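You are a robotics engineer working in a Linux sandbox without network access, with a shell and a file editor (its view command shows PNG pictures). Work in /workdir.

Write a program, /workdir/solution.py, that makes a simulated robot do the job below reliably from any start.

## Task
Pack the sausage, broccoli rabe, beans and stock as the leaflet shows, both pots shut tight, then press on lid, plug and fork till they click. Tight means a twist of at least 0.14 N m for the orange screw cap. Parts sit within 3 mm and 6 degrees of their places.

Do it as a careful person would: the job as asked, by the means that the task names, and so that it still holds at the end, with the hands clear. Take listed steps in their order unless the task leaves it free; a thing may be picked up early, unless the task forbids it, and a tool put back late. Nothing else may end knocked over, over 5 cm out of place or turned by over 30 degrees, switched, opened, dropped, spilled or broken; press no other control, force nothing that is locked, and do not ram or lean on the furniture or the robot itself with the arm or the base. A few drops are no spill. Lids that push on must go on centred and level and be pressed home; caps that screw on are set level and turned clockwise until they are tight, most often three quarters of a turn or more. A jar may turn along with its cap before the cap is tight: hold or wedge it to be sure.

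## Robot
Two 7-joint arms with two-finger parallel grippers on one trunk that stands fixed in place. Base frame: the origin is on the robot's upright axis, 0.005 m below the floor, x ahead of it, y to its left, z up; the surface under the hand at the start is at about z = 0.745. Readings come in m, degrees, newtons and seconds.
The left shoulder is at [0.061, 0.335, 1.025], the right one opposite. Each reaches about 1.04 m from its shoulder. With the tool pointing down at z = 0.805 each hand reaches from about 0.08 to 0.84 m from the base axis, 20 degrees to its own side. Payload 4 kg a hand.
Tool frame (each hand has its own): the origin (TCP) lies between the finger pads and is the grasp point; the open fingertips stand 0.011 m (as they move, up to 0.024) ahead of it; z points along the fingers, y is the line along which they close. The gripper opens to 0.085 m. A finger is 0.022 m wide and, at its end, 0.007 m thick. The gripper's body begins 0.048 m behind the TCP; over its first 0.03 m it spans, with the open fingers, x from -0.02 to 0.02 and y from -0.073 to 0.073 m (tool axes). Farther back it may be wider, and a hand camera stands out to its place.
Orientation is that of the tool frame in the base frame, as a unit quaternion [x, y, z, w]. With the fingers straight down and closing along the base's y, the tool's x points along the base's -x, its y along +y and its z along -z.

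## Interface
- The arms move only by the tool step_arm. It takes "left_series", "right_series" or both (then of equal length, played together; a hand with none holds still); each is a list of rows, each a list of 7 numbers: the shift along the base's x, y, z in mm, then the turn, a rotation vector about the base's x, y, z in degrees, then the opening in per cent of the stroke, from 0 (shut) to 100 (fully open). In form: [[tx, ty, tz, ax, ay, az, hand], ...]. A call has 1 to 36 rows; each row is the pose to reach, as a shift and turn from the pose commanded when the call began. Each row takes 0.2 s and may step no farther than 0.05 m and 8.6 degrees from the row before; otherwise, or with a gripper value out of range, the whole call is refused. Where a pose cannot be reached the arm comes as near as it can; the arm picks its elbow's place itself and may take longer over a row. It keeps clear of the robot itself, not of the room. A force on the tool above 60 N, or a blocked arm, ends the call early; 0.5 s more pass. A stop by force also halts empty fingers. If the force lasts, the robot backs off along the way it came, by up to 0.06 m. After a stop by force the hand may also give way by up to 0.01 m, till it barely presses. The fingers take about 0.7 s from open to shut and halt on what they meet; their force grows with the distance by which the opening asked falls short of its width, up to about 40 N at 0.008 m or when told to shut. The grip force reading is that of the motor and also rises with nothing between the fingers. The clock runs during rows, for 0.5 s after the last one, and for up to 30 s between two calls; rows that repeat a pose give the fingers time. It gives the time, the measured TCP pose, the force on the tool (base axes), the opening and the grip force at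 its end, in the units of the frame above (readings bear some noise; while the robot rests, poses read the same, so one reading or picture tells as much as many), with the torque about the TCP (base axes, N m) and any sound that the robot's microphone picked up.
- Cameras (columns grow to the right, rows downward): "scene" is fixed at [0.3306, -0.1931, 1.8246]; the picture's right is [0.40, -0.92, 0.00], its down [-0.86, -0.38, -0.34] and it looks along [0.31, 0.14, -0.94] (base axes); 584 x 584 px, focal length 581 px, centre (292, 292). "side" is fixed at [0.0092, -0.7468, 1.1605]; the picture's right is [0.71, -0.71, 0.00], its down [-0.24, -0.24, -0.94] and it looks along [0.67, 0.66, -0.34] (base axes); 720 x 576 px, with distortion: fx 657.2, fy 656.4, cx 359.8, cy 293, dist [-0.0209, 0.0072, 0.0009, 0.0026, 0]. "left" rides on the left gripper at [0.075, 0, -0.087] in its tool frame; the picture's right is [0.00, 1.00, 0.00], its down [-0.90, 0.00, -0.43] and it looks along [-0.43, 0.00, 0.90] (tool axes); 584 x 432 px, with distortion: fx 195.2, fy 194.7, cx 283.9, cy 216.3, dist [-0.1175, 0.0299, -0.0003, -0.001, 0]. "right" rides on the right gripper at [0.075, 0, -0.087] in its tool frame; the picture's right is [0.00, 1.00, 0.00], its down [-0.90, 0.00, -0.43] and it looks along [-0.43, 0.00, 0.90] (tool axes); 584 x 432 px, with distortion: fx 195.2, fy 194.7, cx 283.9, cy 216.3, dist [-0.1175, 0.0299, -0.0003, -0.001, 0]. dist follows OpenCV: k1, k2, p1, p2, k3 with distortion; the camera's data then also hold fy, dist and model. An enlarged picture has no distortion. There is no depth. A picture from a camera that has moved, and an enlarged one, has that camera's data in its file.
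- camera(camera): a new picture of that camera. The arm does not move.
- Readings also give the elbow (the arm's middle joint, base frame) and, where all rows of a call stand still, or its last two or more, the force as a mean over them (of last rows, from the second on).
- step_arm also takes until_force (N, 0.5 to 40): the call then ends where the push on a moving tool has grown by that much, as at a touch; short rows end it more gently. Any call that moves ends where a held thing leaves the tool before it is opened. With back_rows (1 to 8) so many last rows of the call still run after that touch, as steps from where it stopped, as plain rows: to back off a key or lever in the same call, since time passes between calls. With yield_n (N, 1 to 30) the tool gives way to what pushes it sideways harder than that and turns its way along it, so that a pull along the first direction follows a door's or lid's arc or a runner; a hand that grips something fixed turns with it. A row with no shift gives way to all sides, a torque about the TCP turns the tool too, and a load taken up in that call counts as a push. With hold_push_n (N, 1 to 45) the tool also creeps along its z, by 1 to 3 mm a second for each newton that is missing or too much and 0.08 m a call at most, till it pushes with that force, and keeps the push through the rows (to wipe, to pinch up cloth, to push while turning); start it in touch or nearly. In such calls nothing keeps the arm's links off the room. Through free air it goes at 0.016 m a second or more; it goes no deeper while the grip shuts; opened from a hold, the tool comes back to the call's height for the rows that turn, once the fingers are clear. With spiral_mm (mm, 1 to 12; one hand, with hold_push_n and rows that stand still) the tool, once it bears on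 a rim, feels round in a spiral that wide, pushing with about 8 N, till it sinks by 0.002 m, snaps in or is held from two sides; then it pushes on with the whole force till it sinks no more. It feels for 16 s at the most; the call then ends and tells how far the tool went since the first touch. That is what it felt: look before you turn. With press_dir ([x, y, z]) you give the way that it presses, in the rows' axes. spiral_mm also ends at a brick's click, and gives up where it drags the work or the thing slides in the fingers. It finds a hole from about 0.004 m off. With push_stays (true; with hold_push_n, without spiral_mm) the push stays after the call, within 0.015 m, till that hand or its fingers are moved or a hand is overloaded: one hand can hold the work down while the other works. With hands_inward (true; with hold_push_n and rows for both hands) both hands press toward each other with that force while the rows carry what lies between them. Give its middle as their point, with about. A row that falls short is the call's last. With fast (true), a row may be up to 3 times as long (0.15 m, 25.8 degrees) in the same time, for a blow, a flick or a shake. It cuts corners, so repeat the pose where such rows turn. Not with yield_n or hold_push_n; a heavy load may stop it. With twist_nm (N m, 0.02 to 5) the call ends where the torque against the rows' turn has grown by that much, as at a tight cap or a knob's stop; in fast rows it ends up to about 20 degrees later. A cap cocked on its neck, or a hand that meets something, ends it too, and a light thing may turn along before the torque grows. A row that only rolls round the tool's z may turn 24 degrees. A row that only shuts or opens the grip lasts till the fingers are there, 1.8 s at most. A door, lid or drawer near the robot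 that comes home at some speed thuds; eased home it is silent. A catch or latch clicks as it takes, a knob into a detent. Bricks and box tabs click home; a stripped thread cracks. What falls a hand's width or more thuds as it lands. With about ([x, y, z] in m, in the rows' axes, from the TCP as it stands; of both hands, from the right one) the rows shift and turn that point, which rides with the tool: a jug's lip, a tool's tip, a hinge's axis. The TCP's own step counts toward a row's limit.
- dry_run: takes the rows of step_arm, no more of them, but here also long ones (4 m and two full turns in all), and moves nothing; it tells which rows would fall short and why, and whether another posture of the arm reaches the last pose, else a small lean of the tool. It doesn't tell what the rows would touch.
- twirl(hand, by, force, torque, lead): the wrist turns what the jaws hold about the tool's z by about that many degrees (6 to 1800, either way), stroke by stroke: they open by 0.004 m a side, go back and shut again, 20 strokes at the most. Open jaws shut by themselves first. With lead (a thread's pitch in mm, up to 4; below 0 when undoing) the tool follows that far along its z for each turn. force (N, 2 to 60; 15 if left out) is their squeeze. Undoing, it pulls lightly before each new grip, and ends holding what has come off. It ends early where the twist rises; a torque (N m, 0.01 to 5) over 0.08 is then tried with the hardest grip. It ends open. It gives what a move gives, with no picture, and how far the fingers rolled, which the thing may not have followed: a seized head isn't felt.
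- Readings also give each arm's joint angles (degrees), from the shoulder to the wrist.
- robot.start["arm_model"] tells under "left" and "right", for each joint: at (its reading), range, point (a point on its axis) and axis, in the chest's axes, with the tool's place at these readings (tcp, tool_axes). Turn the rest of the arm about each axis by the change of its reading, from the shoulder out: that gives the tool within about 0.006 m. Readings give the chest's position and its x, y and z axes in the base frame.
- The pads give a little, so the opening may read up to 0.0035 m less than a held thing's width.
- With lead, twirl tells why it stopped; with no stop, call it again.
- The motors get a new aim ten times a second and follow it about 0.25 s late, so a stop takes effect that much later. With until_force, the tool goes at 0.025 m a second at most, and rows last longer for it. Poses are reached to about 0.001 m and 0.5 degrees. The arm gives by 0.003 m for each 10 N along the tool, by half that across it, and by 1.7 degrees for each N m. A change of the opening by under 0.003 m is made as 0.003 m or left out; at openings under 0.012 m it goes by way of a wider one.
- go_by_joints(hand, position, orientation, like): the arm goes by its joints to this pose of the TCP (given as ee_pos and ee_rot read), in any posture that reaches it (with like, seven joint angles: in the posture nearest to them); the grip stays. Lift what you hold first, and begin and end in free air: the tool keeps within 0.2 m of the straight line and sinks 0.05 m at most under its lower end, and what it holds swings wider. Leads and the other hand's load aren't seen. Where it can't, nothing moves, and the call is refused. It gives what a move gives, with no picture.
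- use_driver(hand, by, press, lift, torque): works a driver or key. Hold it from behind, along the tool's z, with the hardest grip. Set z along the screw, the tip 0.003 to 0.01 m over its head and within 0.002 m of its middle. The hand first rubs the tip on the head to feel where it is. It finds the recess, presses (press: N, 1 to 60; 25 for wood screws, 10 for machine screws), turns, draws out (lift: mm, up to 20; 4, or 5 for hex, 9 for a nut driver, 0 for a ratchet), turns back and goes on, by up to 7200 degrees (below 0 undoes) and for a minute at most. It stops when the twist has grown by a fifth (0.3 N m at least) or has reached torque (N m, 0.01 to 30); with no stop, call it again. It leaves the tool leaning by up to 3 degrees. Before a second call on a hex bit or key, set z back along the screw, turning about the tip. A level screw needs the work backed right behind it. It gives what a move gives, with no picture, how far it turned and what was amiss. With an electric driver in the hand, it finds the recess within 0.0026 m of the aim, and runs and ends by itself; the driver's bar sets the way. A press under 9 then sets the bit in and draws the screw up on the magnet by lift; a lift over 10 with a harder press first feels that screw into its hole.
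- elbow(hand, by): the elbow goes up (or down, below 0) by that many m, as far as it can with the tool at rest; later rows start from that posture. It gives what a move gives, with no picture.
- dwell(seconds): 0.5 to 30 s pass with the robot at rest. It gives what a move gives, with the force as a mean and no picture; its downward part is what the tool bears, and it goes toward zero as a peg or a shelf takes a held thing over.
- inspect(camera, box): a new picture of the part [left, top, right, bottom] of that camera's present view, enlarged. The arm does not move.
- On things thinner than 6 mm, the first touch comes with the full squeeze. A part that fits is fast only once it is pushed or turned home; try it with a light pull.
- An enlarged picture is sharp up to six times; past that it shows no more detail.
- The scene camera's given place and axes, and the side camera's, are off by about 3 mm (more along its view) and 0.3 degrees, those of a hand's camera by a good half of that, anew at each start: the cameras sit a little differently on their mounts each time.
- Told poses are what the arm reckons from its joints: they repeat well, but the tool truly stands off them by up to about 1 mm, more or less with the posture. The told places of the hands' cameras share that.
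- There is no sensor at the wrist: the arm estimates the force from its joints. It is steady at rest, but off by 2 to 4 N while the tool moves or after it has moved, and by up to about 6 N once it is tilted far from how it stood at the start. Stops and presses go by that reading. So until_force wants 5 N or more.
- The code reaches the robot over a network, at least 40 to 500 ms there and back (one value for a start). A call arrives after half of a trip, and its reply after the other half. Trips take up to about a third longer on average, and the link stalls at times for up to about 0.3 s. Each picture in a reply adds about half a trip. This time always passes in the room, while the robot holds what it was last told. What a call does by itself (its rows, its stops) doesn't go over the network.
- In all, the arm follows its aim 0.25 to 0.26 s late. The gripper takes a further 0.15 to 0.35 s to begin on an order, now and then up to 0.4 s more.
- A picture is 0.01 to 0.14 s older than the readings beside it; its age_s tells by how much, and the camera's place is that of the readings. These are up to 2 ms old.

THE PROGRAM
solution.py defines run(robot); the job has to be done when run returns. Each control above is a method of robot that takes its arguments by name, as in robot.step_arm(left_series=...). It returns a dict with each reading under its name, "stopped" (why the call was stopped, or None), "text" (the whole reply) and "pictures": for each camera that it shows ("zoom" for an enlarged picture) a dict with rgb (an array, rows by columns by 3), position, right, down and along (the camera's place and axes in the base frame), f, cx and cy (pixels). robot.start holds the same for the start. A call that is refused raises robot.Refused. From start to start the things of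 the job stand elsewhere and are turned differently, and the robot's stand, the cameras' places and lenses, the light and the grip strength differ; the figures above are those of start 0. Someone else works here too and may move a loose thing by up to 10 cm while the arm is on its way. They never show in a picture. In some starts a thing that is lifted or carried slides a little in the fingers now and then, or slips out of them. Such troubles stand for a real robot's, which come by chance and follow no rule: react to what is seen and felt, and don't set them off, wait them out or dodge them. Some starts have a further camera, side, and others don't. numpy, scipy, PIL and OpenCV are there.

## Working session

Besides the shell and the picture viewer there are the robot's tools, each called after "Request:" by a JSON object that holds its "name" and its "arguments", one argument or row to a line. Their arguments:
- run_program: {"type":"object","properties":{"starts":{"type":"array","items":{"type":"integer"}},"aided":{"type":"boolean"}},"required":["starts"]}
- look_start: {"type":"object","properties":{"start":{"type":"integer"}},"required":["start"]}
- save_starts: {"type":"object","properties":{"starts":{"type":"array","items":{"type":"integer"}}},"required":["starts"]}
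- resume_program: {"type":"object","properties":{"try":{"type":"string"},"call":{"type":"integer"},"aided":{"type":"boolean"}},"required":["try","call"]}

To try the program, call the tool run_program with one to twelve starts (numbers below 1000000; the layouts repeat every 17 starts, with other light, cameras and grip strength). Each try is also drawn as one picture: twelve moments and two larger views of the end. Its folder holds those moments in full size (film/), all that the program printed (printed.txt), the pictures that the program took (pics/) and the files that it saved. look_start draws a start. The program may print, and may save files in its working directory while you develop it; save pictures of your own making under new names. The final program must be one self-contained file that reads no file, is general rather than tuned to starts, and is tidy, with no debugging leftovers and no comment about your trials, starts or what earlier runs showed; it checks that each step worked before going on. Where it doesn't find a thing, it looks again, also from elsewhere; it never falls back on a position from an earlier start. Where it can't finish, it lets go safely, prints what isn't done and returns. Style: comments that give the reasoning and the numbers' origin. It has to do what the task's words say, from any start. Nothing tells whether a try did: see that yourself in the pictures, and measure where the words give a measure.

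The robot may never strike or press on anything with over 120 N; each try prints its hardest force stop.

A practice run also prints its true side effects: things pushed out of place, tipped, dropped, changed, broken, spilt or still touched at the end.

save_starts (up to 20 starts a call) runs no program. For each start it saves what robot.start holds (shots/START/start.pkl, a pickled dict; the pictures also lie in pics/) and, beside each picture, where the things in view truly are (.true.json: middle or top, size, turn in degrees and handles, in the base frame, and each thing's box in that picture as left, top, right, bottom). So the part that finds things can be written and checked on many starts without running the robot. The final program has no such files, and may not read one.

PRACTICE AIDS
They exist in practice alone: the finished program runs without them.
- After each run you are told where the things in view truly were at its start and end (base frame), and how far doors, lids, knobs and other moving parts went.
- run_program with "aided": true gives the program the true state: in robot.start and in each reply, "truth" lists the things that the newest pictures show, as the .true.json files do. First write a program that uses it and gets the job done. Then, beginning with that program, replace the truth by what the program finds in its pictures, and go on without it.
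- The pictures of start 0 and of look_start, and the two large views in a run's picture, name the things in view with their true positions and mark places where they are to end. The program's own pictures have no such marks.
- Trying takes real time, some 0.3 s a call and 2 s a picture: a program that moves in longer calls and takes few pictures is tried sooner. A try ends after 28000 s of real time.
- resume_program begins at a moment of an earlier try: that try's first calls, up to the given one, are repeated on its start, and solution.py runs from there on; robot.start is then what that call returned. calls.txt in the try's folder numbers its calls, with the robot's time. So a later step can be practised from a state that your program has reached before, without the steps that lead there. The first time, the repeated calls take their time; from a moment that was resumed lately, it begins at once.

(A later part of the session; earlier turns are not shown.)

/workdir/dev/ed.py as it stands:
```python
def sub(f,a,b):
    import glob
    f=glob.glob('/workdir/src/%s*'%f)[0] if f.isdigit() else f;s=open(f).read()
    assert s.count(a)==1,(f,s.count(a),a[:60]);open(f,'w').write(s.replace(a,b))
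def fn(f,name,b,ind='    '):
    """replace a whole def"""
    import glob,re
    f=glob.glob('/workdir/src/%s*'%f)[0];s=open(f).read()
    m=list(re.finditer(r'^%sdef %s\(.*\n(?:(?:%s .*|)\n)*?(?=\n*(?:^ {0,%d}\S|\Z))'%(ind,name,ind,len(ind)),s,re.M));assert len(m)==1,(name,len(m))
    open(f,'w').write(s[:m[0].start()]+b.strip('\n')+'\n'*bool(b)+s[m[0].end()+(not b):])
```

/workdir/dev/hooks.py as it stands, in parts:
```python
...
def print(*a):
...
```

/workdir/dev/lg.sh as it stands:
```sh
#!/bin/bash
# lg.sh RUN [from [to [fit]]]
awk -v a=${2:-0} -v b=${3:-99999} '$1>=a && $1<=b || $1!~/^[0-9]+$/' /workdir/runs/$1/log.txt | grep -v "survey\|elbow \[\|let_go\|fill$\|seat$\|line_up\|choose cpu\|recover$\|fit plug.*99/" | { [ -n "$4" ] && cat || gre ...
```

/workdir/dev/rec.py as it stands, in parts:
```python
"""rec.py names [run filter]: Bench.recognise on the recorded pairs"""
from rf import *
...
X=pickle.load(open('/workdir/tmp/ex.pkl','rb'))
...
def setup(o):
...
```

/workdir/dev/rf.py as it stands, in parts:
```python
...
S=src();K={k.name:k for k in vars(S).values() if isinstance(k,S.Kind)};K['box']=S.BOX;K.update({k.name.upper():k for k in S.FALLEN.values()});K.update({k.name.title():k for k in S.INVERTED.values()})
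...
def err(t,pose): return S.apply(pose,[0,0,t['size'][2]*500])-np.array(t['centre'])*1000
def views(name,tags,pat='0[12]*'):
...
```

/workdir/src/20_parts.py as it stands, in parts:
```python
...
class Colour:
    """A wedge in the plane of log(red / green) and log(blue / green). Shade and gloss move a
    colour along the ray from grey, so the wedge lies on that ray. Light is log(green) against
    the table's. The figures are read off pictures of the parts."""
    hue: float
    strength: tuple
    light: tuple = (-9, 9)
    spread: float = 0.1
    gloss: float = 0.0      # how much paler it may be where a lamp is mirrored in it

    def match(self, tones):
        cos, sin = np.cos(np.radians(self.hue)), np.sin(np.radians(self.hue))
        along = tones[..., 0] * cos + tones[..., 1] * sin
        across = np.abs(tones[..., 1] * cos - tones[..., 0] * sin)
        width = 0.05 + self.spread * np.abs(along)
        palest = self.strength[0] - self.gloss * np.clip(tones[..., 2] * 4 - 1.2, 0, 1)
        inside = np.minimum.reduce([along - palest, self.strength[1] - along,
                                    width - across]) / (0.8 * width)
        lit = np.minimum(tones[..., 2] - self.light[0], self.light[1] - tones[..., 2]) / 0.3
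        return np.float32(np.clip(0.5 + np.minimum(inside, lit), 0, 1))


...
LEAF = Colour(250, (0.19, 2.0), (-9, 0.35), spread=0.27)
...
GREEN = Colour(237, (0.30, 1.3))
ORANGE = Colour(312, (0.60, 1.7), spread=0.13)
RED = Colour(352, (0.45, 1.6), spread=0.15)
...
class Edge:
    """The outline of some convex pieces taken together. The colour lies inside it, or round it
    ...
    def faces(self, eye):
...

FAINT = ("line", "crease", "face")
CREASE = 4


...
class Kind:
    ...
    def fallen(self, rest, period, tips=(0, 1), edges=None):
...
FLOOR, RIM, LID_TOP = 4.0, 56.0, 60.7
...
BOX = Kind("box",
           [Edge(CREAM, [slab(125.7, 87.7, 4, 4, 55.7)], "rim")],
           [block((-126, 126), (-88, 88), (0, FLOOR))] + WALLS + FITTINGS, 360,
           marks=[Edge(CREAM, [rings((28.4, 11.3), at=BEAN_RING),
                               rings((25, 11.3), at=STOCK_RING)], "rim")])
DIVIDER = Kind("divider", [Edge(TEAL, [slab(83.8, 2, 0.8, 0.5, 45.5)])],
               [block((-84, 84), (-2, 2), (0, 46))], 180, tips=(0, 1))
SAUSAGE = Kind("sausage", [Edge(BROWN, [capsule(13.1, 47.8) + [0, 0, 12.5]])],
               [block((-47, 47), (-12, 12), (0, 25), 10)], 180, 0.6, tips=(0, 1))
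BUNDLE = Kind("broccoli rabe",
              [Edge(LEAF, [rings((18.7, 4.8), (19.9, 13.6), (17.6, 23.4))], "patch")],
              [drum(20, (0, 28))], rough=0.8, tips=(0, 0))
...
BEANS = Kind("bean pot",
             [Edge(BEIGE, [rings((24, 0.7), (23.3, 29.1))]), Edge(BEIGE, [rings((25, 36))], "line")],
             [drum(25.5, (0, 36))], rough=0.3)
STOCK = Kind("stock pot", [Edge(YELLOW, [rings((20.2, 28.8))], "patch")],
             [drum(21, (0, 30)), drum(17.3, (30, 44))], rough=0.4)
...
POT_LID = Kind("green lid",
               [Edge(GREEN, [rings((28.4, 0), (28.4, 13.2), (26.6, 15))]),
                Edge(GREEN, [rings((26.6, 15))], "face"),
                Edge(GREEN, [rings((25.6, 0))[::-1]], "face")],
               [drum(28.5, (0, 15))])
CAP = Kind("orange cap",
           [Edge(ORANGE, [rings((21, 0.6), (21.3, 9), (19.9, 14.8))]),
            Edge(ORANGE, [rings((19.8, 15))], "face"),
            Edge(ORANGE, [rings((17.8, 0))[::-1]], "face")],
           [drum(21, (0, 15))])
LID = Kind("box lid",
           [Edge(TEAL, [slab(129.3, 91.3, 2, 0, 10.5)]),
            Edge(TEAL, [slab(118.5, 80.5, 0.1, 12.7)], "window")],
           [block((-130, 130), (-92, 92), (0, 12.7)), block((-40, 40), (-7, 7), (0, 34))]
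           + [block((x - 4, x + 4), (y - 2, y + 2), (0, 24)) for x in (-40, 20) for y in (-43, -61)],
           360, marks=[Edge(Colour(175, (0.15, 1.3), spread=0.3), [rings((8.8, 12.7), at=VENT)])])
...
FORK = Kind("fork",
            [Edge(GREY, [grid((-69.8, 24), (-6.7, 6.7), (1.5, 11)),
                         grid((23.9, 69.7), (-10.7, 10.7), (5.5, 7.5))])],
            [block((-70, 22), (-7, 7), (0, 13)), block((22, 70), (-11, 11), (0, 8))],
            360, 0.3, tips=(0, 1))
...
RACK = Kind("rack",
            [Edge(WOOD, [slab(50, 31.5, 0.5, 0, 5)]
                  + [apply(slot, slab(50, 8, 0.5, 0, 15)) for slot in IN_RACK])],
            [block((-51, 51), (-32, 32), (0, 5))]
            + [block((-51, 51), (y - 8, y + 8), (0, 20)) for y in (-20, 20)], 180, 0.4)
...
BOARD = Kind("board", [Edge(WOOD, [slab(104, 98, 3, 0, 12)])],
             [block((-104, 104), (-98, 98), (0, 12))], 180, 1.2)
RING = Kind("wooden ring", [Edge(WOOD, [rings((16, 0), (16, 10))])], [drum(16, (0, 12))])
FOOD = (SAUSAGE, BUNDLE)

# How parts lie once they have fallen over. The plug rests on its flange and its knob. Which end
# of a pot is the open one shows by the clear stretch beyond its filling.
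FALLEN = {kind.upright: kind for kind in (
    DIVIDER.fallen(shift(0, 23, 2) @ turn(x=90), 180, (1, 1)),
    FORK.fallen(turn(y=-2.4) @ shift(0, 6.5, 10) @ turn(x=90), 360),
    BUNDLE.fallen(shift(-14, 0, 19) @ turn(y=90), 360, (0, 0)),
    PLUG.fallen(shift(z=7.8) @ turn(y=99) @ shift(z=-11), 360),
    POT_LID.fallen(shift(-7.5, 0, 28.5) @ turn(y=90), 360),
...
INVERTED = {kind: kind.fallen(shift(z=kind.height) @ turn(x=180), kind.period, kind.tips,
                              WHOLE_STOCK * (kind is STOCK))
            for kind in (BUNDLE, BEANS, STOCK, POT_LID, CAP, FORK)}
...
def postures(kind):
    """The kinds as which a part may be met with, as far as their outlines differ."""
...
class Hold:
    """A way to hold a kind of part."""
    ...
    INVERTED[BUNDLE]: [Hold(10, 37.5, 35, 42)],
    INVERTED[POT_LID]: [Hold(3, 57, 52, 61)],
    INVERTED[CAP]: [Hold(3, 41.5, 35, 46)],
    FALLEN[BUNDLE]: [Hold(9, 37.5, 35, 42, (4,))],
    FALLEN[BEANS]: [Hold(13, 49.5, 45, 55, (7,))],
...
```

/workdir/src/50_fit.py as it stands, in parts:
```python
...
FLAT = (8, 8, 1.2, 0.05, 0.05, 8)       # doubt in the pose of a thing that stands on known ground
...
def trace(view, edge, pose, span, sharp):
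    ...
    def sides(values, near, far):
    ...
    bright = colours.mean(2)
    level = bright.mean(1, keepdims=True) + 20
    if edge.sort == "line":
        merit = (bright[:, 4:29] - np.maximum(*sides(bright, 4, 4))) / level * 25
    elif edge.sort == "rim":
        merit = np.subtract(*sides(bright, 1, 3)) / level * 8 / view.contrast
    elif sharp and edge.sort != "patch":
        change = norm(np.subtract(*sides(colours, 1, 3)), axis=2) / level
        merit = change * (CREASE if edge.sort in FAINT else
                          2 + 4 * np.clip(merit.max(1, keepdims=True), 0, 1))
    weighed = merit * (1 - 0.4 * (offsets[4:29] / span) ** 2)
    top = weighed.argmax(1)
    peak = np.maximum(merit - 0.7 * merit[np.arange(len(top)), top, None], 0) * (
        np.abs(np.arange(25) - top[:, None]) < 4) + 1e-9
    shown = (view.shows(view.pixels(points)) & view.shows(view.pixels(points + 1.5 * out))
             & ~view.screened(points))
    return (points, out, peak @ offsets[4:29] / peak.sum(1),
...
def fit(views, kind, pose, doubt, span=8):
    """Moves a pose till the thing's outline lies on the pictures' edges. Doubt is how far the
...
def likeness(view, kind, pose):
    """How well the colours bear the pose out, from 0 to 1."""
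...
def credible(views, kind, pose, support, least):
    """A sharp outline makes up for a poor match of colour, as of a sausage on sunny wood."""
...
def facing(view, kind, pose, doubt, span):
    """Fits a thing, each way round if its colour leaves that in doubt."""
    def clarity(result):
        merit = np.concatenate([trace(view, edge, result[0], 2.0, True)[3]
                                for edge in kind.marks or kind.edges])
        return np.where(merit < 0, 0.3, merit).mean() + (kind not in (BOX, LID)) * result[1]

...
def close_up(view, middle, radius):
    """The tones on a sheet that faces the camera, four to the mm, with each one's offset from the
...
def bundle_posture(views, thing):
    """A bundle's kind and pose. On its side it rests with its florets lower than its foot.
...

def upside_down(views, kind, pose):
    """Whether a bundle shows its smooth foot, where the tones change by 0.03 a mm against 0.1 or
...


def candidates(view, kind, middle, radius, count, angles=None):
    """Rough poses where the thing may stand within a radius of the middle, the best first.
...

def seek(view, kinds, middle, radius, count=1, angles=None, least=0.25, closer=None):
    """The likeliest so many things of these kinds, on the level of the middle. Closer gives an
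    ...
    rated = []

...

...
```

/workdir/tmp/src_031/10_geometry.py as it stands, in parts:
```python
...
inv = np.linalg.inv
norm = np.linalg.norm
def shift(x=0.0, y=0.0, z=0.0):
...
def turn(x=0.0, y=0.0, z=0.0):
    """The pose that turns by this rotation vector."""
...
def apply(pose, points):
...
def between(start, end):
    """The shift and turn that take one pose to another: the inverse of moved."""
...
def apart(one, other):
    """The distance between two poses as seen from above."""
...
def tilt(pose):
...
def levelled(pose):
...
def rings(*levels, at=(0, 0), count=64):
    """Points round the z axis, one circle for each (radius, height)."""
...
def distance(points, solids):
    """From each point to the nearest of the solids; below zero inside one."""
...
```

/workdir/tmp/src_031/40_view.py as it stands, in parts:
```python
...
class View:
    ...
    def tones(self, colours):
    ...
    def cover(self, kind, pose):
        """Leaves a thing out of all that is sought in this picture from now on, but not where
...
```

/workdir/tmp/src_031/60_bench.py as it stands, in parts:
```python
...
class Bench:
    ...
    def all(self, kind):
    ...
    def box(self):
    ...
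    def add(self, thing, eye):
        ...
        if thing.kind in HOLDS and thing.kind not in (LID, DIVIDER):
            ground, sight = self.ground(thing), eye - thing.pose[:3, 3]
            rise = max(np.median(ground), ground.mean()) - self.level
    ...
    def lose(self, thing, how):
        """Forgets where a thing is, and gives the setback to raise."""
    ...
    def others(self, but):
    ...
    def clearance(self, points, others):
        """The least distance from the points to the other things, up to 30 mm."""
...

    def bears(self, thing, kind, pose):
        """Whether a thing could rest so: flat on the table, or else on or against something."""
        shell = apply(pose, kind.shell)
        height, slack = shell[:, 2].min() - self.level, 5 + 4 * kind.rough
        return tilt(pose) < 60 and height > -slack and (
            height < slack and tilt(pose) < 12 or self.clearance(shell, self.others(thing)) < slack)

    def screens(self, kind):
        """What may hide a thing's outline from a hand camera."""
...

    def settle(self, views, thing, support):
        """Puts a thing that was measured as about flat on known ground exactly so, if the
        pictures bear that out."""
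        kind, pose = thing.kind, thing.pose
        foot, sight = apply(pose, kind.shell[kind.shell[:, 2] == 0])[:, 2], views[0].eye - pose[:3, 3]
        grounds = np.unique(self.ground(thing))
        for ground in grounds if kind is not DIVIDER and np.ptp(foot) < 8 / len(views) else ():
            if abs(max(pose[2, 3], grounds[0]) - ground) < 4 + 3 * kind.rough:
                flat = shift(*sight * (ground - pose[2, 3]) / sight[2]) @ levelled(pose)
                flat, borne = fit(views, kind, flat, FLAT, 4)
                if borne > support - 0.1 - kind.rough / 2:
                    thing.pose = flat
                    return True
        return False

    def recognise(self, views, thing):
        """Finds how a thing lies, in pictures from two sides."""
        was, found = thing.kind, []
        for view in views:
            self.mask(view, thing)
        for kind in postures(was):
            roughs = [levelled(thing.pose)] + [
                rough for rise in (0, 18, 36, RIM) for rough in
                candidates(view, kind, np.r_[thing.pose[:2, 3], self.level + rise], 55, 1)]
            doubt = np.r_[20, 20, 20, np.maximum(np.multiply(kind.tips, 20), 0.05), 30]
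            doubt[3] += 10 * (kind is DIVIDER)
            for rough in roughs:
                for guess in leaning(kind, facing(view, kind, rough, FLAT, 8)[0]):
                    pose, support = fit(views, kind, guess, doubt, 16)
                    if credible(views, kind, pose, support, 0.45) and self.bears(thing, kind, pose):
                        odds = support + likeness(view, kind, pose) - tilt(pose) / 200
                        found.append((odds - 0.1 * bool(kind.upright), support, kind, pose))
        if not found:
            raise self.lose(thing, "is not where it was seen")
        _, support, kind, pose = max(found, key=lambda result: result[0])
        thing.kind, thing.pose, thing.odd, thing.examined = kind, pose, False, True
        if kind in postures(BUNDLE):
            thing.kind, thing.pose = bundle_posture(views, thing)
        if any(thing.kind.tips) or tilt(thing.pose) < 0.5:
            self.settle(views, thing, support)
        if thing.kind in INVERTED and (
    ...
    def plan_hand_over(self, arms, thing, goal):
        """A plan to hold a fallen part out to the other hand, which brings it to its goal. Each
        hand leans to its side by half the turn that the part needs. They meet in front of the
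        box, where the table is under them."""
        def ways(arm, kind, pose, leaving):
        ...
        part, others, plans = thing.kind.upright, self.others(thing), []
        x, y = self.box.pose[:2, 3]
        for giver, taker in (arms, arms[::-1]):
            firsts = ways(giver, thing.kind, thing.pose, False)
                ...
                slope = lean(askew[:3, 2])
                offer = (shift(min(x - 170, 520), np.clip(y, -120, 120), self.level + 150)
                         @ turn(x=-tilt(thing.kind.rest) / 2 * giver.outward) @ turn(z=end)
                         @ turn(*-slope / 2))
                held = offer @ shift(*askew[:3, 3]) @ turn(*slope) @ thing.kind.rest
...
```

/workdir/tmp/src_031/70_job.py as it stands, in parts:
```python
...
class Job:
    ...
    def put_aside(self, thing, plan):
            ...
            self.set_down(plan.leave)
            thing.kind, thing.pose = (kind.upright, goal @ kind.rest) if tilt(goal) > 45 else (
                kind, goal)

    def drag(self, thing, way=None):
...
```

```bash
cd /workdir/dev; cat > /tmp/e1.py <<'E'
from ed import *
sub('20','''    gloss: float = 0.0      # how much paler it may be where a lamp is mirrored in it
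''','''    gloss: float = 0.0      # how much paler it may be where a lamp is mirrored in it
    aside: float = 0.0      # how far the ray passes grey by, as when one channel saturates
''')
sub('20',"across = np.abs(tones[..., 1] * cos - tones[..., 0] * sin)","across = np.abs(tones[..., 1] * cos - tones[..., 0] * sin - self.aside)")
sub('20',"ORANGE = Colour(312, (0.60, 1.7), spread=0.13)","ORANGE = Colour(284, (0.48, 1.8), spread=0.07, aside=0.40)")
sub('20','''FAINT = ("line", "crease", "face")
CREASE = 4
''','''FAINT = ("line", "crease", "face")
''')
sub('50','''        merit = change * (CREASE if edge.sort in FAINT else
                          2 + 4 * np.clip(merit.max(1, keepdims=True), 0, 1))''','''        coloured = 0.5 if edge.sort in FAINT else np.clip(merit.max(1, keepdims=True), 0, 1)
        merit = change * (2 + 4 * coloured)''')
sub('50','''                                for edge in kind.marks or kind.edges])''','''                                for edge in kind.marks or kind.edges
                                if edge.faces(apply(inv(result[0]), view.eye))])''')
fn('50','leaning','','')
sub('50','''def seek(view, kinds''','''def sightings(view, kind, pose, level):
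    """Rough poses of a thing near this one, on the table or at some height in the box."""
    return [levelled(pose)] + [rough for rise in (0, 18, 36, RIM) for rough in
                               candidates(view, kind, np.r_[pose[:2, 3], level + rise], 55, 1)]


def toppled(views, thing, level):
    """(kind, pose, support) for a thing that may lie on its side, or lean on something."""
    for kind in postures(thing.kind):
        middle = shift(z=kind.height / 2)
        doubt = np.r_[20, 20, 20, np.maximum(np.multiply(kind.tips, 20), 0.05), 30]
        doubt[3] += 10 * (kind is DIVIDER)
        leans = [(0, 0, 0)] + [apply(turn(z=side), [0, slope, 0]) for slope in (25, 50) * any(kind.tips)
                               for side in range(0, 360, 90 if all(kind.tips) else 180)]
        for rough in sightings(views[-1], kind, thing.pose, level):
            flat = facing(views[-1], kind, rough, FLAT, 8)[0] @ middle
            for angles in leans:
                yield kind, *fit(views, kind, flat @ turn(*angles) @ inv(middle), doubt, 16)


def tumbled(views, thing, level):
    """The same for a squat round thing, whose axis may point anywhere. Its middle is found
    first; a fit then draws the axis in from up to 15 degrees off."""
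    part = thing.kind.upright or thing.kind
    centre = shift(z=min(part.height / 2, 15))      # of what is coloured
    flats = sorted((fit(views, part, rough, (20, 20, 20, 0.05, 0.05, 0.05), 16)[0]
                    for rough in sightings(views[-1], part, thing.pose, level)),
                   key=lambda pose: -sum(likeness(view, part, pose) for view in views))
    for flat in flats[:1] + [pose for pose in flats if norm(between(pose, flats[0])) > 12][:1]:
        for slope in range(0, 181, 20):
            kind = part if slope < 50 else INVERTED[part] if (
                slope > 130 and part in INVERTED) else FALLEN[part]
            rest = kind.rest if kind.upright else np.eye(4)
            for side in np.arange(0, 360, 360 / max(int(15 * np.sin(np.radians(slope))), 1)):
                guess = flat @ centre @ turn(z=side) @ turn(y=slope) @ inv(rest @ centre)
                yield kind, *fit(views, kind, guess, (10, 10, 10, 0.05 if kind.period else 20, 20, 20))


def seek(view, kinds''')
fn('60','ground','''
    def ground(self, points, but):
        """The level of what lies under each point."""
        levels = np.full(len(points), self.level)
        for other in self.others(but):
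            if other.kind in (BOARD, LID, BOX, RACK):
                base = other.kind.solids[0]
                over = distance(apply(inv(other.pose), points) * [1, 1, 0] + [0, 0, 1], [base]) < 0
                levels[over] = np.maximum(levels[over], other.pose[2, 3] + base[2] + base[5])
        return levels

    def ground_round(self, thing):
        return self.ground(apply(thing.pose, thing.kind.shell * 1.1), thing)
''')
sub('60',"ground, sight = self.ground(thing), eye","ground, sight = self.ground_round(thing), eye")
sub('60',"grounds = np.unique(self.ground(thing))","grounds = np.unique(self.ground_round(thing))")
fn('60','bears','''
    def bears(self, thing, kind, pose):
        """Whether a thing could rest so: flat on its ground, or else on or against something."""
        shell, slack = apply(pose, kind.shell), 5 + 4 * kind.rough
        height = min(shell[:, 2] - self.ground(apply(pose, kind.shell * 0.7), thing))
        return tilt(pose) < 60 and height > -slack and (
            height < slack and tilt(pose) < 12 or self.clearance(shell, self.others(thing)) < slack)
''')
fn('60','recognise','''
    def recognise(self, views, thing):
        """Finds how a thing lies, in pictures from two sides. Where they leave it open, the
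        plainer way counts."""
        was, part, found = thing.kind, thing.kind.upright or thing.kind, []
        for view, other in itertools.product(views, self.others(thing)):
            if other.kind.edges[0].colour in LOOKALIKES.get(part, [part.edges[0].colour]):
                view.cover(other.kind, other.pose)
        for kind, pose, support in (toppled if part.period or part is BUNDLE else tumbled)(
                views, thing, self.level):
            if credible(views, kind, pose, support, 0.38) and self.bears(thing, kind, pose):
                odds = support + np.mean([likeness(view, kind, pose) for view in views])
                found.append((odds - tilt(pose) / PEN[0] - PEN[1] * bool(kind.upright), support, kind, pose))
        if not found:
            raise self.lose(thing, "is not where it was seen")
        _, support, kind, pose = max(found, key=lambda result: result[0])
        thing.kind, thing.pose, thing.odd, thing.examined = kind, pose, False, True
        if part is BUNDLE:
            thing.kind, thing.pose = bundle_posture(views, thing)
        if any(thing.kind.tips) or tilt(thing.pose) < 0.5:
            self.settle(views, thing, support)
        if (thing.kind is FORK and was is INVERTED[FORK]
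                or thing.kind is BUNDLE and upside_down(views, thing.pose)):
            thing.kind = INVERTED[thing.kind]
''')
fn('50','upside_down','''
def upside_down(views, pose):
    """Whether a bundle shows its smooth foot, where the tones change by 0.03 a mm against 0.1 or
    more among the florets."""
    tops = [close_up(view, apply(pose, [0, 0, 26]), 6.5)[0] for view in views]
    return np.median([np.hypot(*np.gradient(norm(top[..., :2], axis=2), 0.25))
                      for top in tops]) < 0.055
''','')
sub('20',"FOOD = (SAUSAGE, BUNDLE)\n","FOOD = (SAUSAGE, BUNDLE)\nLOOKALIKES = {BUNDLE: (LEAF, GREEN), POT_LID: (LEAF, GREEN)}\nPEN = [200, 0.1]\n")
E
python /tmp/e1.py 2>&1 | tail -3; cp /tmp/e1.py ./_e.py; python _e.py; nproc; export OMP_NUM_THREADS=1; time python rec.py orange,green
```

```text
  File "/tmp/e1.py", line 1, in <module>
    from ed import *
ModuleNotFoundError: No module named 'ed'
2
93 026/9 Gre z0 e99 t180/-1 | 294 031/4 ora z19 e2 t2/132 | 295 031/4 ora z18 e2 t5/135 | 296 031/4 ora z19 e2 t9/137 | 298 031/4 ora z21 e99 t22/-1 | 299 031/4 ora z21 e99 t3/-1 | 300 031/4 Ora z16 e99 t162/-1 | 301 031/4 ora z10 e99 t4/-1 | 303 031/4 ora z11 e99 t0/-1 | 315 031/6 ora z10 e3 t0/28 | 322 031/7 Gre z1 e99 t180/-1 | 323 031/7 ORA z16 e99 t127/-1 | 324 031/7 ORA z17 e99 t126/-1 | 
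bad 13 of 47 cpu 3.9
real	1m32.683s
user	3m2.141s
sys	0m0.208s
```

View /tmp/s.png

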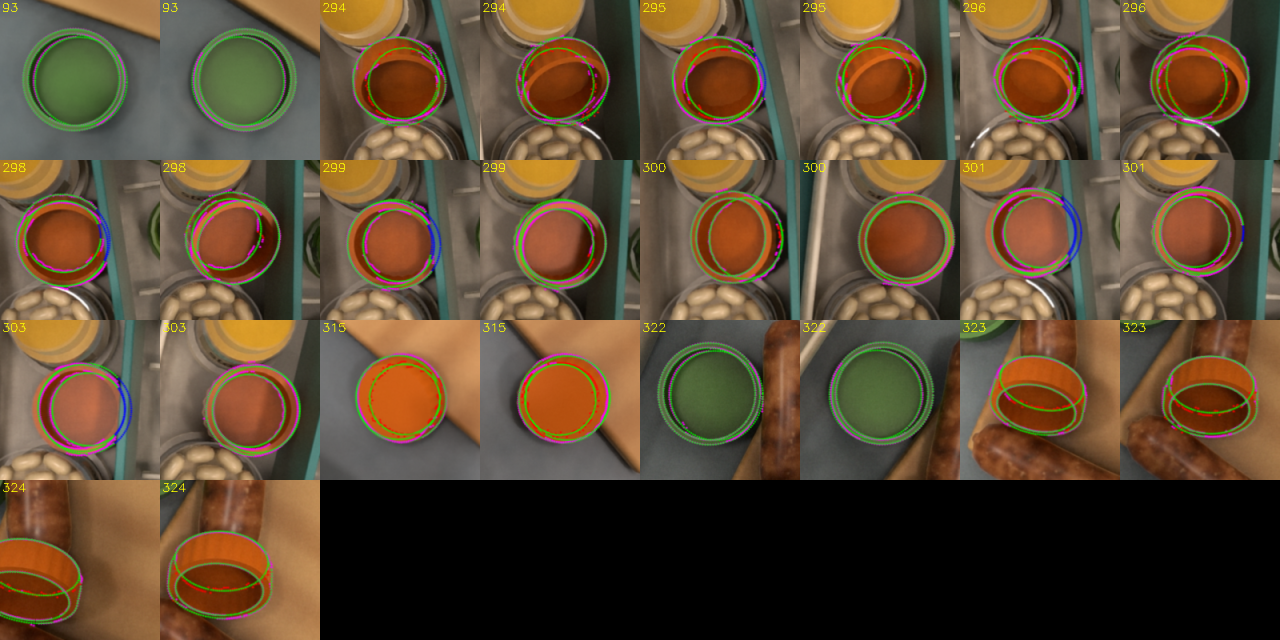

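```bash
cd /workdir/dev; export OMP_NUM_THREADS=1; python r2.py 294,295,296,298,299,301,303,315
```

```text
294 ora t132 0.84 0.90 t133 e 1 | 0.81 0.89 t 50 e 2 | 0.67 0.84 t 13 e 3 3s
295 ora t135 0.82 0.91 t136 e 1 | 0.78 0.90 t 46 e 1 | 0.67 0.87 t 17 e 2 3s
296 ora t137 0.88 0.90 t138 e 1 | 0.80 0.88 t 45 e 2 | 0.67 0.86 t  9 e 2 3s
298 ora tNone0.89 0.81 t154 e99 | 0.79 0.80 t 23 e99 | 0.76 0.80 t 32 e99 3s
299 ora tNone0.87 0.61 t165 e99 | 0.74 0.61 t  3 e99 | 0.72 0.60 t163 e99 3s
301 ora tNone0.80 0.40 t167 e99 | 0.78 0.39 t 19 e99 | 0.75 0.39 t 15 e99 3s
303 ora tNone0.80 0.38 t167 e99 | 0.76 0.38 t 16 e99 | 0.74 0.37 t 13 e99 3s
315 ora t28  0.82 0.98 t 27 e 1 | 0.77 0.97 t 24 e 2 | 0.77 0.97 t 20 e 2 3s
```

```bash
cd /workdir/dev; cat > _e.py <<'E'
from ed import *
sub('60','''        for kind, pose, support in (toppled if part.period or part is BUNDLE else tumbled)(
                views, thing, self.level):
            if credible(views, kind, pose, support, 0.38) and self.bears(thing, kind, pose):
                odds = support + np.mean([likeness(view, kind, pose) for view in views])
                found.append((odds - tilt(pose) / PEN[0] - PEN[1] * bool(kind.upright), support, kind, pose))
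''','''        fits, caution = (toppled, 0.1) if part.period or part is BUNDLE else (tumbled, 0.01)
        for kind, pose, support in fits(views, thing, self.level):
            if credible(views, kind, pose, support, 0.38) and self.bears(thing, kind, pose):
                odds = (support + np.mean([likeness(view, kind, pose) for view in views])
                        - caution * (tilt(pose) / 20 + bool(kind.upright)))
                found.append((odds, support, kind, pose))
''')
sub('20',"PEN = [200, 0.1]\n","")
E
python _e.py; export OMP_NUM_THREADS=1; time python rec.py orange,green,bean,stock,plug
```

```text
5 026/0 sto z-1 e1 t7/0 | 93 026/9 Gre z0 e99 t173/-1 | 94 026/9 Ora z1 e1 t171/180 | 296 031/4 ora z19 e2 t9/137 | 298 031/4 Ora z18 e99 t154/-1 | 299 031/4 Ora z18 e99 t165/-1 | 300 031/4 Ora z16 e99 t162/-1 | 301 031/4 Ora z9 e99 t167/-1 | 303 031/4 ora z10 e99 t17/-1 | 306 031/5 Bea z21 e5 t136/142 | 322 031/7 Gre z1 e99 t180/-1 | 323 031/7 ORA z16 e99 t127/-1 | 324 031/7 Ora z30 e99 t126/-1 | 
bad 13 of 83 cpu 4.2
real	2m57.362s
user	5m49.428s
sys	0m0.310s
```

View /tmp/s.png

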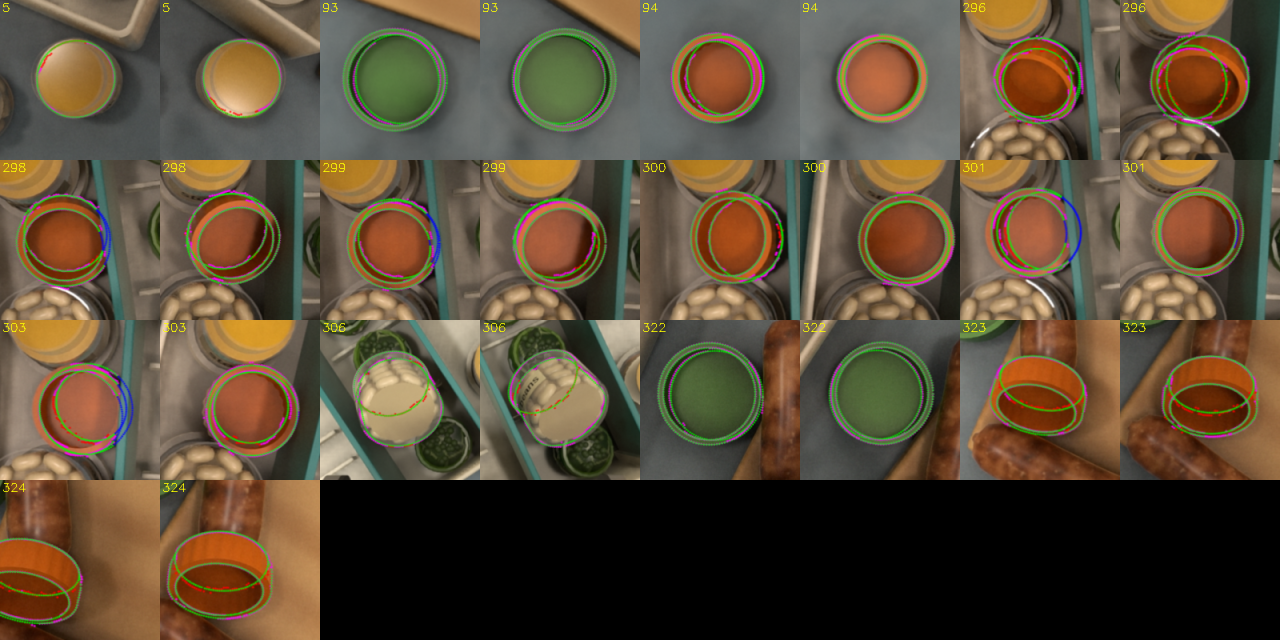

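```bash
cd /workdir/dev; cat > _e.py <<'E'
from ed import *
fn('60','settle','''
    def settle(self, views, thing, support):
        """Puts a thing exactly flat on known ground if it was measured as about so, or has
        nothing to lean on, and the pictures bear that out."""
        kind, pose = thing.kind, thing.pose
        foot, sight = apply(pose, kind.shell[kind.shell[:, 2] == 0]), views[0].eye - pose[:3, 3]
        grounds = np.unique(self.ground_round(thing))
        props = [other for other in self.others(thing) if other.kind is not BOARD]
        alone = len(grounds) == 1 and self.clearance(foot, props) > 5 and tilt(pose) < 12
        if kind is DIVIDER or np.ptp(foot[:, 2]) > 8 / len(views) and not alone:
            return False
        for ground in grounds:
            if abs(max(pose[2, 3], grounds[0]) - ground) < 4 + 3 * kind.rough:
                flat = shift(*sight * (ground - pose[2, 3]) / sight[2]) @ levelled(pose)
                flat, borne = fit(views, kind, flat, FLAT, 4)
                if borne > support - 0.1 - kind.rough / 2:
                    thing.pose = flat
                    return True
        return False
''')
sub('20','''    INVERTED[POT_LID]: [Hold(3, 57, 52, 61)],
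    INVERTED[CAP]: [Hold(3, 41.5, 35, 46)],
''','''    INVERTED[BEANS]: [Hold(22, 48.5, 44, 55)],
    INVERTED[STOCK]: [Hold(30, 41.5, 36, 47)],
    # Where the jaws have no room round a pot's lid, they take it by its wall or by its faces.
    INVERTED[POT_LID]: [Hold(3, 57, 52, 61), Hold(6, 4, 0, 14, aside=26, cost=15)],
    INVERTED[CAP]: [Hold(3, 41.5, 35, 46), Hold(6, 5, 0, 14, aside=17.5, cost=15)],
    FALLEN[POT_LID]: [Hold(13.5, 57, 52, 61, (6,)), Hold(44, 14.5, 9, 24, angle=90, cost=15)],
    FALLEN[CAP]: [Hold(6, 41.5, 35, 46, (6,)), Hold(29, 14.5, 9, 24, angle=90, cost=15)],
''')
sub('60','''                offer = (shift(min(x - 170, 520), np.clip(y, -120, 120), self.level + 150)
                         @ turn(x=-tilt(thing.kind.rest) / 2 * giver.outward) @ turn(z=end)
                         @ turn(*-slope / 2))''','''                offer = (meeting @ turn(x=-half * giver.outward) @ turn(z=end) @ turn(*-slope / 2))''')
sub('60','''        x, y = self.box.pose[:2, 3]
        for giver''','''        (x, y), half = self.box.pose[:2, 3], tilt(thing.kind.rest) / 2
        meeting = shift(min(x - 170, 520), np.clip(y, -120, 120), self.level + 60 + 2 * half)
        for giver''')
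sub('60','''They meet in front of the
        box, where the table is under them."""''','''They meet in front of the
        box, where the table is under them; the more they lean, the higher, for the forearms."""''')
sub('70','''            thing.kind, thing.pose = (kind.upright, goal @ kind.rest) if tilt(goal) > 45 else (
                kind, goal)
''','''            thing.pose, thing.odd = goal, bool(kind.upright)
            if tilt(goal) > 45:
                thing.kind, thing.pose = kind.upright, goal @ kind.rest
''')
E
python _e.py; sed -i 's/offer = (meeting @ turn(x=-half \* giver.outward) @ turn(z=end) @ turn(\*-slope \/ 2))/offer = meeting @ turn(x=-half * giver.outward) @ turn(z=end) @ turn(*-slope \/ 2)/' ../src/60_bench.py; export OMP_NUM_THREADS=1; time python rec.py broc
```

```text
199 030/0 lost (0) | 206 030/1 lost (0) | 212 030/11 lost (0) | 217 030/14 lost (0) | 227 030/3 lost (0) | 230 030/3 lost (0) | 233 030/5 lost (0) | 242 030/7 lost (0) | 272 031/11 BRO z0 e4 t90/115 | 273 031/11 BRO z0 e5 t90/103 | 274 031/11 BRO z0 e5 t90/102 | 275 031/11 BRO z10 e6 t90/84 | 319 031/7 lost (0) | 
bad 13 of 98 cpu 1.1
real	0m53.883s
user	1m45.376s
sys	0m0.394s
```

View /tmp/s.png

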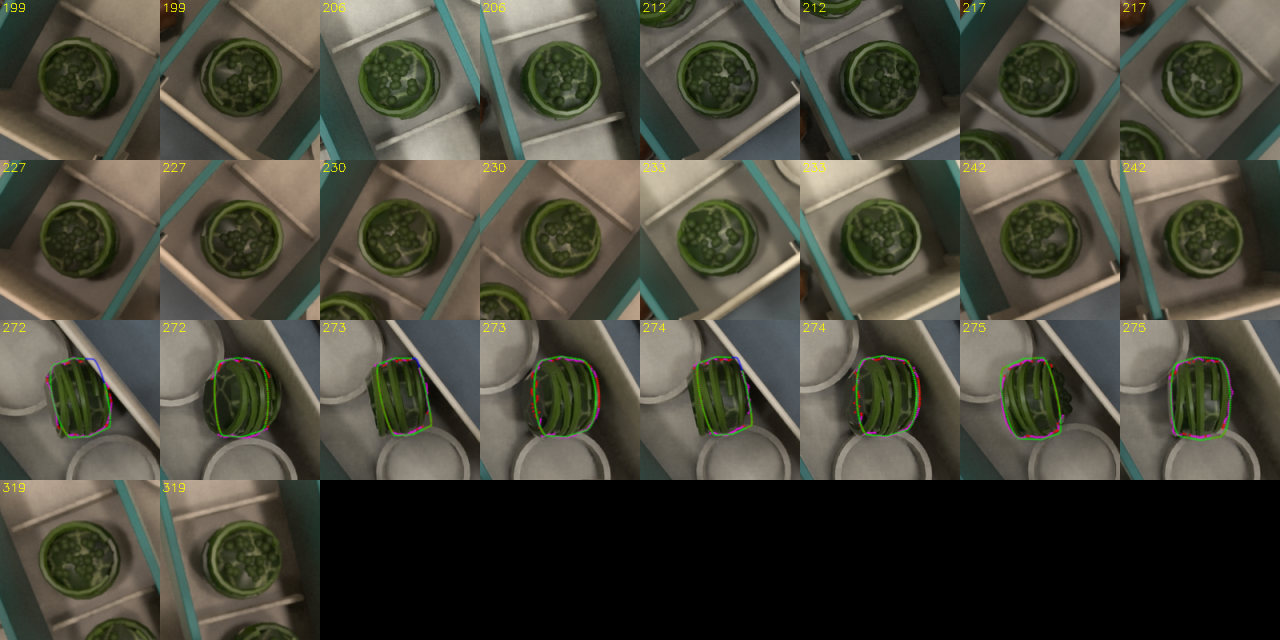

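```bash
cd /workdir/dev; export OMP_NUM_THREADS=1; python - <<'E'
from rec import *
for i in (199,206,319):
    b,th,vs=setup(X[i]);print([round(S.apart(b.box.pose@p.pose,th.pose)) for p in b.packed if p.kind is S.BUNDLE],end=' ')
print([(i,o['T']['tilt']) for i,o in enumerate(X) if o['name'].startswith('broc') and o['T'] and o['T']['tilt']>10])
I=[i for i,o in enumerate(X) if o['name'].startswith('broc') and o['T'] and 66<o['T']['tilt']<130]
base=((18.7,4.8),(19.9,13.6),(17.6,23.4))
for ex in [(),((13,0),(11,28)),((14,0),(9,29)),((12,-1),(12,27)),((10,-1.5),(15,1),(12,27)),((8,-2),(15,0.5),(13,27),(6,29))]:
    k=S.BUNDLE.fallen(S.FALLEN[S.BUNDLE].rest,360,(0,0),[S.Edge(S.LEAF,[S.rings(*base,*ex)],'patch')]);R=[]
    for i in I:
        b,th,vs=setup(X[i]);b.recognise(vs,th)
        if not th.kind.upright: continue
        P,s=S.fit(vs,k,th.pose,(8,8,8,.05,.05,4),8);s1=[S.fit([v],k,P,(4,4,1.2,.05,.05,4),4)[1] for v in vs]
        R.append((s,min(s1),S.norm(err(X[i]['T'],P@k.rest))))
    print(ex,np.round(np.mean(R,0),2).tolist(),np.round(np.min(R,0),2).tolist(),np.round(np.max(R,0),2).tolist())
E
./lg.sh 031_start11 0 2000 | grep -n -i "broc" | head -40 | cut -c1-170
```

```text
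[1] [1] [53, 2] [(3, 32), (4, 180), (19, 31), (20, 20), (21, 36), (22, 42), (23, 53), (24, 56), (33, 180), (53, 94), (54, 102), (103, 32), (108, 103), (119, 103), (198, 32), (200, 18), (201, 180), (204, 180), (205, 19), (207, 32), (219, 180), (220, 180), (221, 180), (228, 20), (231, 180), (232, 180), (241, 97), (245, 84), (246, 27), (247, 180), (248, 32), (249, 18), (258, 102), (259, 19), (261, 31), (262, 101), (266, 31), (268, 111), (269, 110), (272, 115), (273, 103), (274, 102), (275, 84), (287, 20), (288, 88), (289, 85), (311, 37), (318, 21)]
() [0.63, 0.54, 3.08] [0.55, 0.41, 0.89] [0.74, 0.68, 6.59]
((13, 0), (11, 28)) [0.71, 0.64, 2.66] [0.61, 0.48, 1.33] [0.82, 0.78, 4.61]
((14, 0), (9, 29)) [0.7, 0.62, 3.16] [0.63, 0.43, 1.41] [0.8, 0.76, 5.19]
((12, -1), (12, 27)) [0.7, 0.64, 2.76] [0.61, 0.52, 1.35] [0.84, 0.79, 4.22]
((10, -1.5), (15, 1), (12, 27)) [0.71, 0.63, 2.88] [0.61, 0.48, 1.31] [0.83, 0.81, 5.07]
((8, -2), (15, 0.5), (13, 27), (6, 29)) [0.69, 0.61, 3.18] [0.57, 0.47, 0.96] [0.79, 0.77, 5.65]
15: 171 pick ===== broccoli rabe right cost 6.6 [13.5 629.3 797.5 0.9 -20.0 2.6] [36.1 768.0 788.8 11.3 -16.5 34.3]
21: 254 examine broccoli rabe [696.7 39.6 745.1]
22: 267 examine -> BROCCOLI RABE z 0.07 err [1.2 -0.9 -3.8] tilt 90/115
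25: 291 examine BROCCOLI RABE [702.6 56.8 745.2]
26: 298 examine -> BROCCOLI RABE z 0.06 err [0.8 -3.0 -3.8] tilt 90/103
29: 322 examine BROCCOLI RABE [695.8 53.9 745.2]
30: 328 examine -> BROCCOLI RABE z 0.02 err [0.9 -3.5 -2.9] tilt 90/102
33: 354 examine BROCCOLI RABE [695.5 53.0 745.1]
34: 361 examine -> BROCCOLI RABE z 0.07 err [1.2 -2.6 -3.8] tilt 90/103
37: 386 examine BROCCOLI RABE [696.0 53.0 745.2]
38: 393 examine -> BROCCOLI RABE z 0.1 err [1.2 -2.5 -3.8] tilt 90/102
41: 417 examine BROCCOLI RABE [696.2 53.3 745.2]
42: 424 examine -> BROCCOLI RABE z 0.07 err [1.1 -2.5 -3.8] tilt 90/103
45: 448 examine BROCCOLI RABE [695.8 52.6 745.2]
46: 455 examine -> BROCCOLI RABE z 10.46 err [1.0 2.2 5.6] tilt 90/84
47: 466 pick ===== BROCCOLI RABE left cost 17.18 [-23.1 691.9 789.9 -19.9 -2.2 96.4] [-39.6 496.6 768.2 -26.3 -64.9 -22.1]
49: 477 examine BROCCOLI RABE [694.1 49.5 755.5]
50: 488 examine -> BROCCOLI RABE z 11.62 err [2.4 1.6 6.7] tilt 90/84
51: 499 pick ===== BROCCOLI RABE left cost 18.29 [-23.1 693.6 791.1 -19.9 -1.8 95.3] [-40.9 496.7 768.2 27.5 -64.4 23.1]
53: 510 examine BROCCOLI RABE [694.0 49.4 756.7]
54: 522 examine -> BROCCOLI RABE z 11.59 err [2.3 1.7 6.7] tilt 90/84
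55: 532 pick ===== BROCCOLI RABE left cost 18.23 [-23.1 693.5 791.1 -19.9 -1.8 95.3] [-40.9 496.7 768.2 27.5 -64.4 23.1]
57: 543 examine BROCCOLI RABE [694.4 49.6 756.7]
58: 554 examine -> BROCCOLI RABE z 10.56 err [0.9 2.2 5.7] tilt 90/84
59: 565 pick ===== BROCCOLI RABE left cost 17.09 [-23.1 691.9 790.0 -19.9 -2.2 96.3] [-39.6 496.6 768.2 -26.4 -64.8 -22.2]
61: 576 examine BROCCOLI RABE [694.3 49.2 755.6]
62: 587 examine -> BROCCOLI RABE z 10.56 err [0.8 2.4 5.7] tilt 90/84
63: 599 pick ===== BROCCOLI RABE left cost 16.98 [-23.1 691.6 790.0 -19.9 -2.3 96.5] [-39.6 496.6 768.2 -26.2 -64.9 -22.0]
65: 610 examine BROCCOLI RABE [694.0 49.2 755.7]
66: 621 examine -> BROCCOLI RABE z 10.19 err [1.0 2.2 5.3] tilt 90/84
67: 632 pick ===== BROCCOLI RABE left cost 17.01 [-23.1 691.9 789.7 -19.9 -2.3 96.6] [-39.6 496.6 768.2 -26.0 -65.0 -21.8]
69: 643 examine BROCCOLI RABE [694.8 50.4 755.2]
70: 654 examine -> BROCCOLI RABE z 11.57 err [2.4 1.8 6.7] tilt 90/84
71: 666 pick ===== BROCCOLI RABE left cost 18.17 [-23.0 693.5 791.0 -19.9 -1.9 95.4] [-39.6 496.7 768.2 -27.5 -64.4 -23.1]
73: 677 examine BROCCOLI RABE [694.1 49.3 756.7]
74: 688 examine -> BROCCOLI RABE z 11.5 err [2.4 1.7 6.6] tilt 90/84
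75: 699 pick ===== BROCCOLI RABE left cost 18.33 [-23.1 693.6 791.0 -19.9 -1.8 95.3] [-40.9 496.7 768.2 27.5 -64.4 23.1]
77: 710 examine BROCCOLI RABE [694.3 49.3 756.6]
78: 721 examine -> BROCCOLI RABE z 11.54 err [2.4 1.7 6.6] tilt 90/84
79: 732 pick ===== BROCCOLI RABE left cost 18.39 [-23.1 693.7 791.0 -19.9 -1.7 95.0] [-40.9 496.7 768.2 27.1 -64.5 22.8]
```

```bash
cd /workdir/dev; ./lg.sh 031_start10 0 3000 | tail -n +14 | cut -c1-150 | head -60; cat lg.sh; cat show.py
```

```text
 175 check -> 0.02 [0 0 0 0 0 -0.1]
 175 examine BROCCOLI RABE [746.4 -402.0 742.1]
 183 examine -> broccoli rabe z 4.73 err [0.6 1.3 -0.8] tilt 17/31
 195 pick ===== broccoli rabe right cost 6.92 [0.1 663.0 794.5 -0.2 -20.0 -0.6] [26.2 793.3 786.1 10.0 -17.3 30.1]
 211 lower -> True [0.2 -0.2 0 0.1 0 -0.1] F [-0.9 0.4 0.7] gap 61.1
 213 lower -> True [0.4 -0.1 -0.3 0.1 0 0] F [-0.3 0.1 1.1] gap 61.1
 215 pick -> gap 36.6 F 4.9 cost 7.02 [0.1 662.6 793.2 -0.5 -20.0 -1.6] drop 0
 219 PRINT Setback: the right arm was stopped: DROP 9
 223 peek
 235 examine broccoli rabe [758.0 -220.7 742.0]
 245 examine -> broccoli rabe z 11.48 err [1.4 1.0 -0.4] tilt 0/0
 257 pick ===== broccoli rabe right cost 14.64 [-6.5 690.3 783.1 16.9 0 0.1] [20.2 522.0 780.1 0 0 -5.4]
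 275 lower -> True [-0.4 -0.3 -0.4 0.2 0 0] F [-0.1 -2.7 1.3] gap 62.5
 277 lower -> True [0 0.1 -0.1 0.2 0 -0.3] F [-0.5 -2.4 1.3] gap 62.5
 279 pick -> gap 37.4 F 5.9 cost 1.78 [-6.5 689.0 782.3 16.9 0.2 0.8] drop 0
 279 set_down
 289 lower -> True [0.2 0.3 1.4 0 0.1 0.2] F [-0.6 0 4.4] gap 37.4
 292 pick ===== broccoli rabe left cost 6.9 [-44.4 680.8 782.4 -0.3 -20.0 -0.9] [-22.9 773.6 786.1 -13.1 -15.1 -40.8]
 320 lower -> True [-0.1 -0.1 0.5 0.1 -0.2 -0.1] F [0.7 3.1 -1.9] gap 62.2
 321 lower -> True [0 0.2 0.2 0.1 -0.2 0.1] F [0.4 2.3 -2.2] gap 62.2
 328 pick -> gap 35.5 F 6.1 cost 7.17 [-44.2 679.7 782.8 -1.2 -20.0 -3.5] drop 0
 338 lower -> True [0.4 0.1 0 0.2 0.1 -0.1] F [2.6 1.6 -2.7] gap 35.5
 342 check -> 0.3 [0.4 -0.8 0.1 0 0 -0.2]
 342 pick ===== broccoli rabe right cost 15.96 [5.3 552.7 794.5 -3.0 -29.9 -5.7] [24.5 834.9 792.8 9.6 -29.4 33.7]
 366 lower -> True [0.1 0.1 -0.1 -0.2 -0.1 -0.3] F [-0.8 0.9 0.8] gap 61.4
 368 lower -> True [-0.5 0.5 -0.2 -0.2 -0.1 0] F [-0.3 -0.8 2.1] gap 61.4
 374 pick -> gap 36.3 F 6.5 cost 16.0 [5.2 552.6 793.4 -2.6 -29.9 -5.0] drop 6.7
 379 PRINT Setback: the right arm was stopped: DROP 13
 382 peek
 396 examine BROCCOLI RABE [767.7 -88.5 746.0]
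 409 examine -> BROCCOLI RABE z 4.47 err [1.1 2.5 -2.5] tilt 90/111
 409 slide_box
 464 lower -> True [0 0.7 0.1 0 0.2 -0.1] F [0.4 1.4 -1.1] gap 20.0
 494 pick ===== BROCCOLI RABE left cost 32.28 [-29.8 827.9 779.3 -35.0 -28.3 128.9] [-43.0 654.7 771.9 5.6 -44.6 7.2]
 524 lower -> True [0.3 -0.4 3.4 0.8 -0.1 0.2] F [4.1 1.0 -1.1] gap 48.1
 524 PRINT Setback: the broccoli rabe has been moved
 536 examine BROCCOLI RABE [782.7 -98.1 746.2]
 549 examine -> BROCCOLI RABE z 4.15 err [0.8 1.3 -2.8] tilt 90/110
 570 pick ===== BROCCOLI RABE left cost 32.04 [-29.8 828.3 779.3 -34.5 -28.9 129.9] [-43.1 654.8 771.9 6.4 -44.5 8.2]
 599 lower -> True [0.8 0.2 3.8 0.6 0 0] F [4.0 2.3 -0.2] gap 48.1
 599 PRINT Setback: the broccoli rabe has been moved
 611 peek
 623 pick ===== broccoli rabe right cost 9.01 [9.3 708.6 791.6 0 0 -9.4] [27.0 713.4 784.2 0 0 36.0]
 636 lower -> True [-0.4 -0.1 -0.3 -0.2 -0.2 0] F [-0.3 -0.2 0.7] gap 62.2
 637 lower -> True [-0.2 -0.3 -0.1 -0.2 -0.2 0.1] F [-0.2 0.6 -0.1] gap 62.2
 640 pick -> gap 37.7 F 8.5 cost 5.0 [9.3 707.3 790.4 0 0 -9.5] drop 0
 649 lower -> True [0 -0.1 -0.3 0 0 -0.1] F [0.3 -1.9 0.1] gap 37.7
 653 check -> 0.45 [1.1 -0.8 -0.1 0 0 0]
 653 peek
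 656 peek
 667 sweep
 667 peek
 678 peek
 683 peek
 699 peek
 704 peek
 718 peek
 723 peek
 734 peek
 740 peek
#!/bin/bash
# lg.sh RUN [from [to [fit]]]
awk -v a=${2:-0} -v b=${3:-99999} '$1>=a && $1<=b || $1!~/^[0-9]+$/' /workdir/runs/$1/log.txt | grep -v "survey\|elbow \[\|let_go\|fill$\|seat$\|line_up\|choose cpu\|recover$\|fit plug.*99/" | { [ -n "$4" ] && cat || grep -v "^ *[0-9]* *fit "; } | sed 's/, / /g; s/ yaw -\?0 / /; s/-\?\b0\.0\b/0/g; s/  */ /g' | cut -c1-140
from rf import *
ims=[]
for a in sys.argv[1:]:
    if 'start' in a: R=Run(a);continue
    n=int(a.strip('r'));n=max(k for k in R.E if k<=n);v=R.view(n);r=v.r
    im=draw(S,v,S.DIVIDED_BOX if r['kind']=='box' and r['screens'] else K[r['kind']],r['pose']) if r and 'r' not in a and r['kind'] in K else v.picture['rgb'].copy()
    if r: im[cv2.morphologyEx(v.covered,cv2.MORPH_GRADIENT,np.ones((3,3),np.uint8))>0]=(255,0,255)
    cv2.putText(im,str(n),(5,20),0,.7,(255,255,0),2);ims.append(im)
mont(ims,2 if len(ims) in(2,4) else min(3,len(ims)),400 if len(ims)<3 else 300)
```

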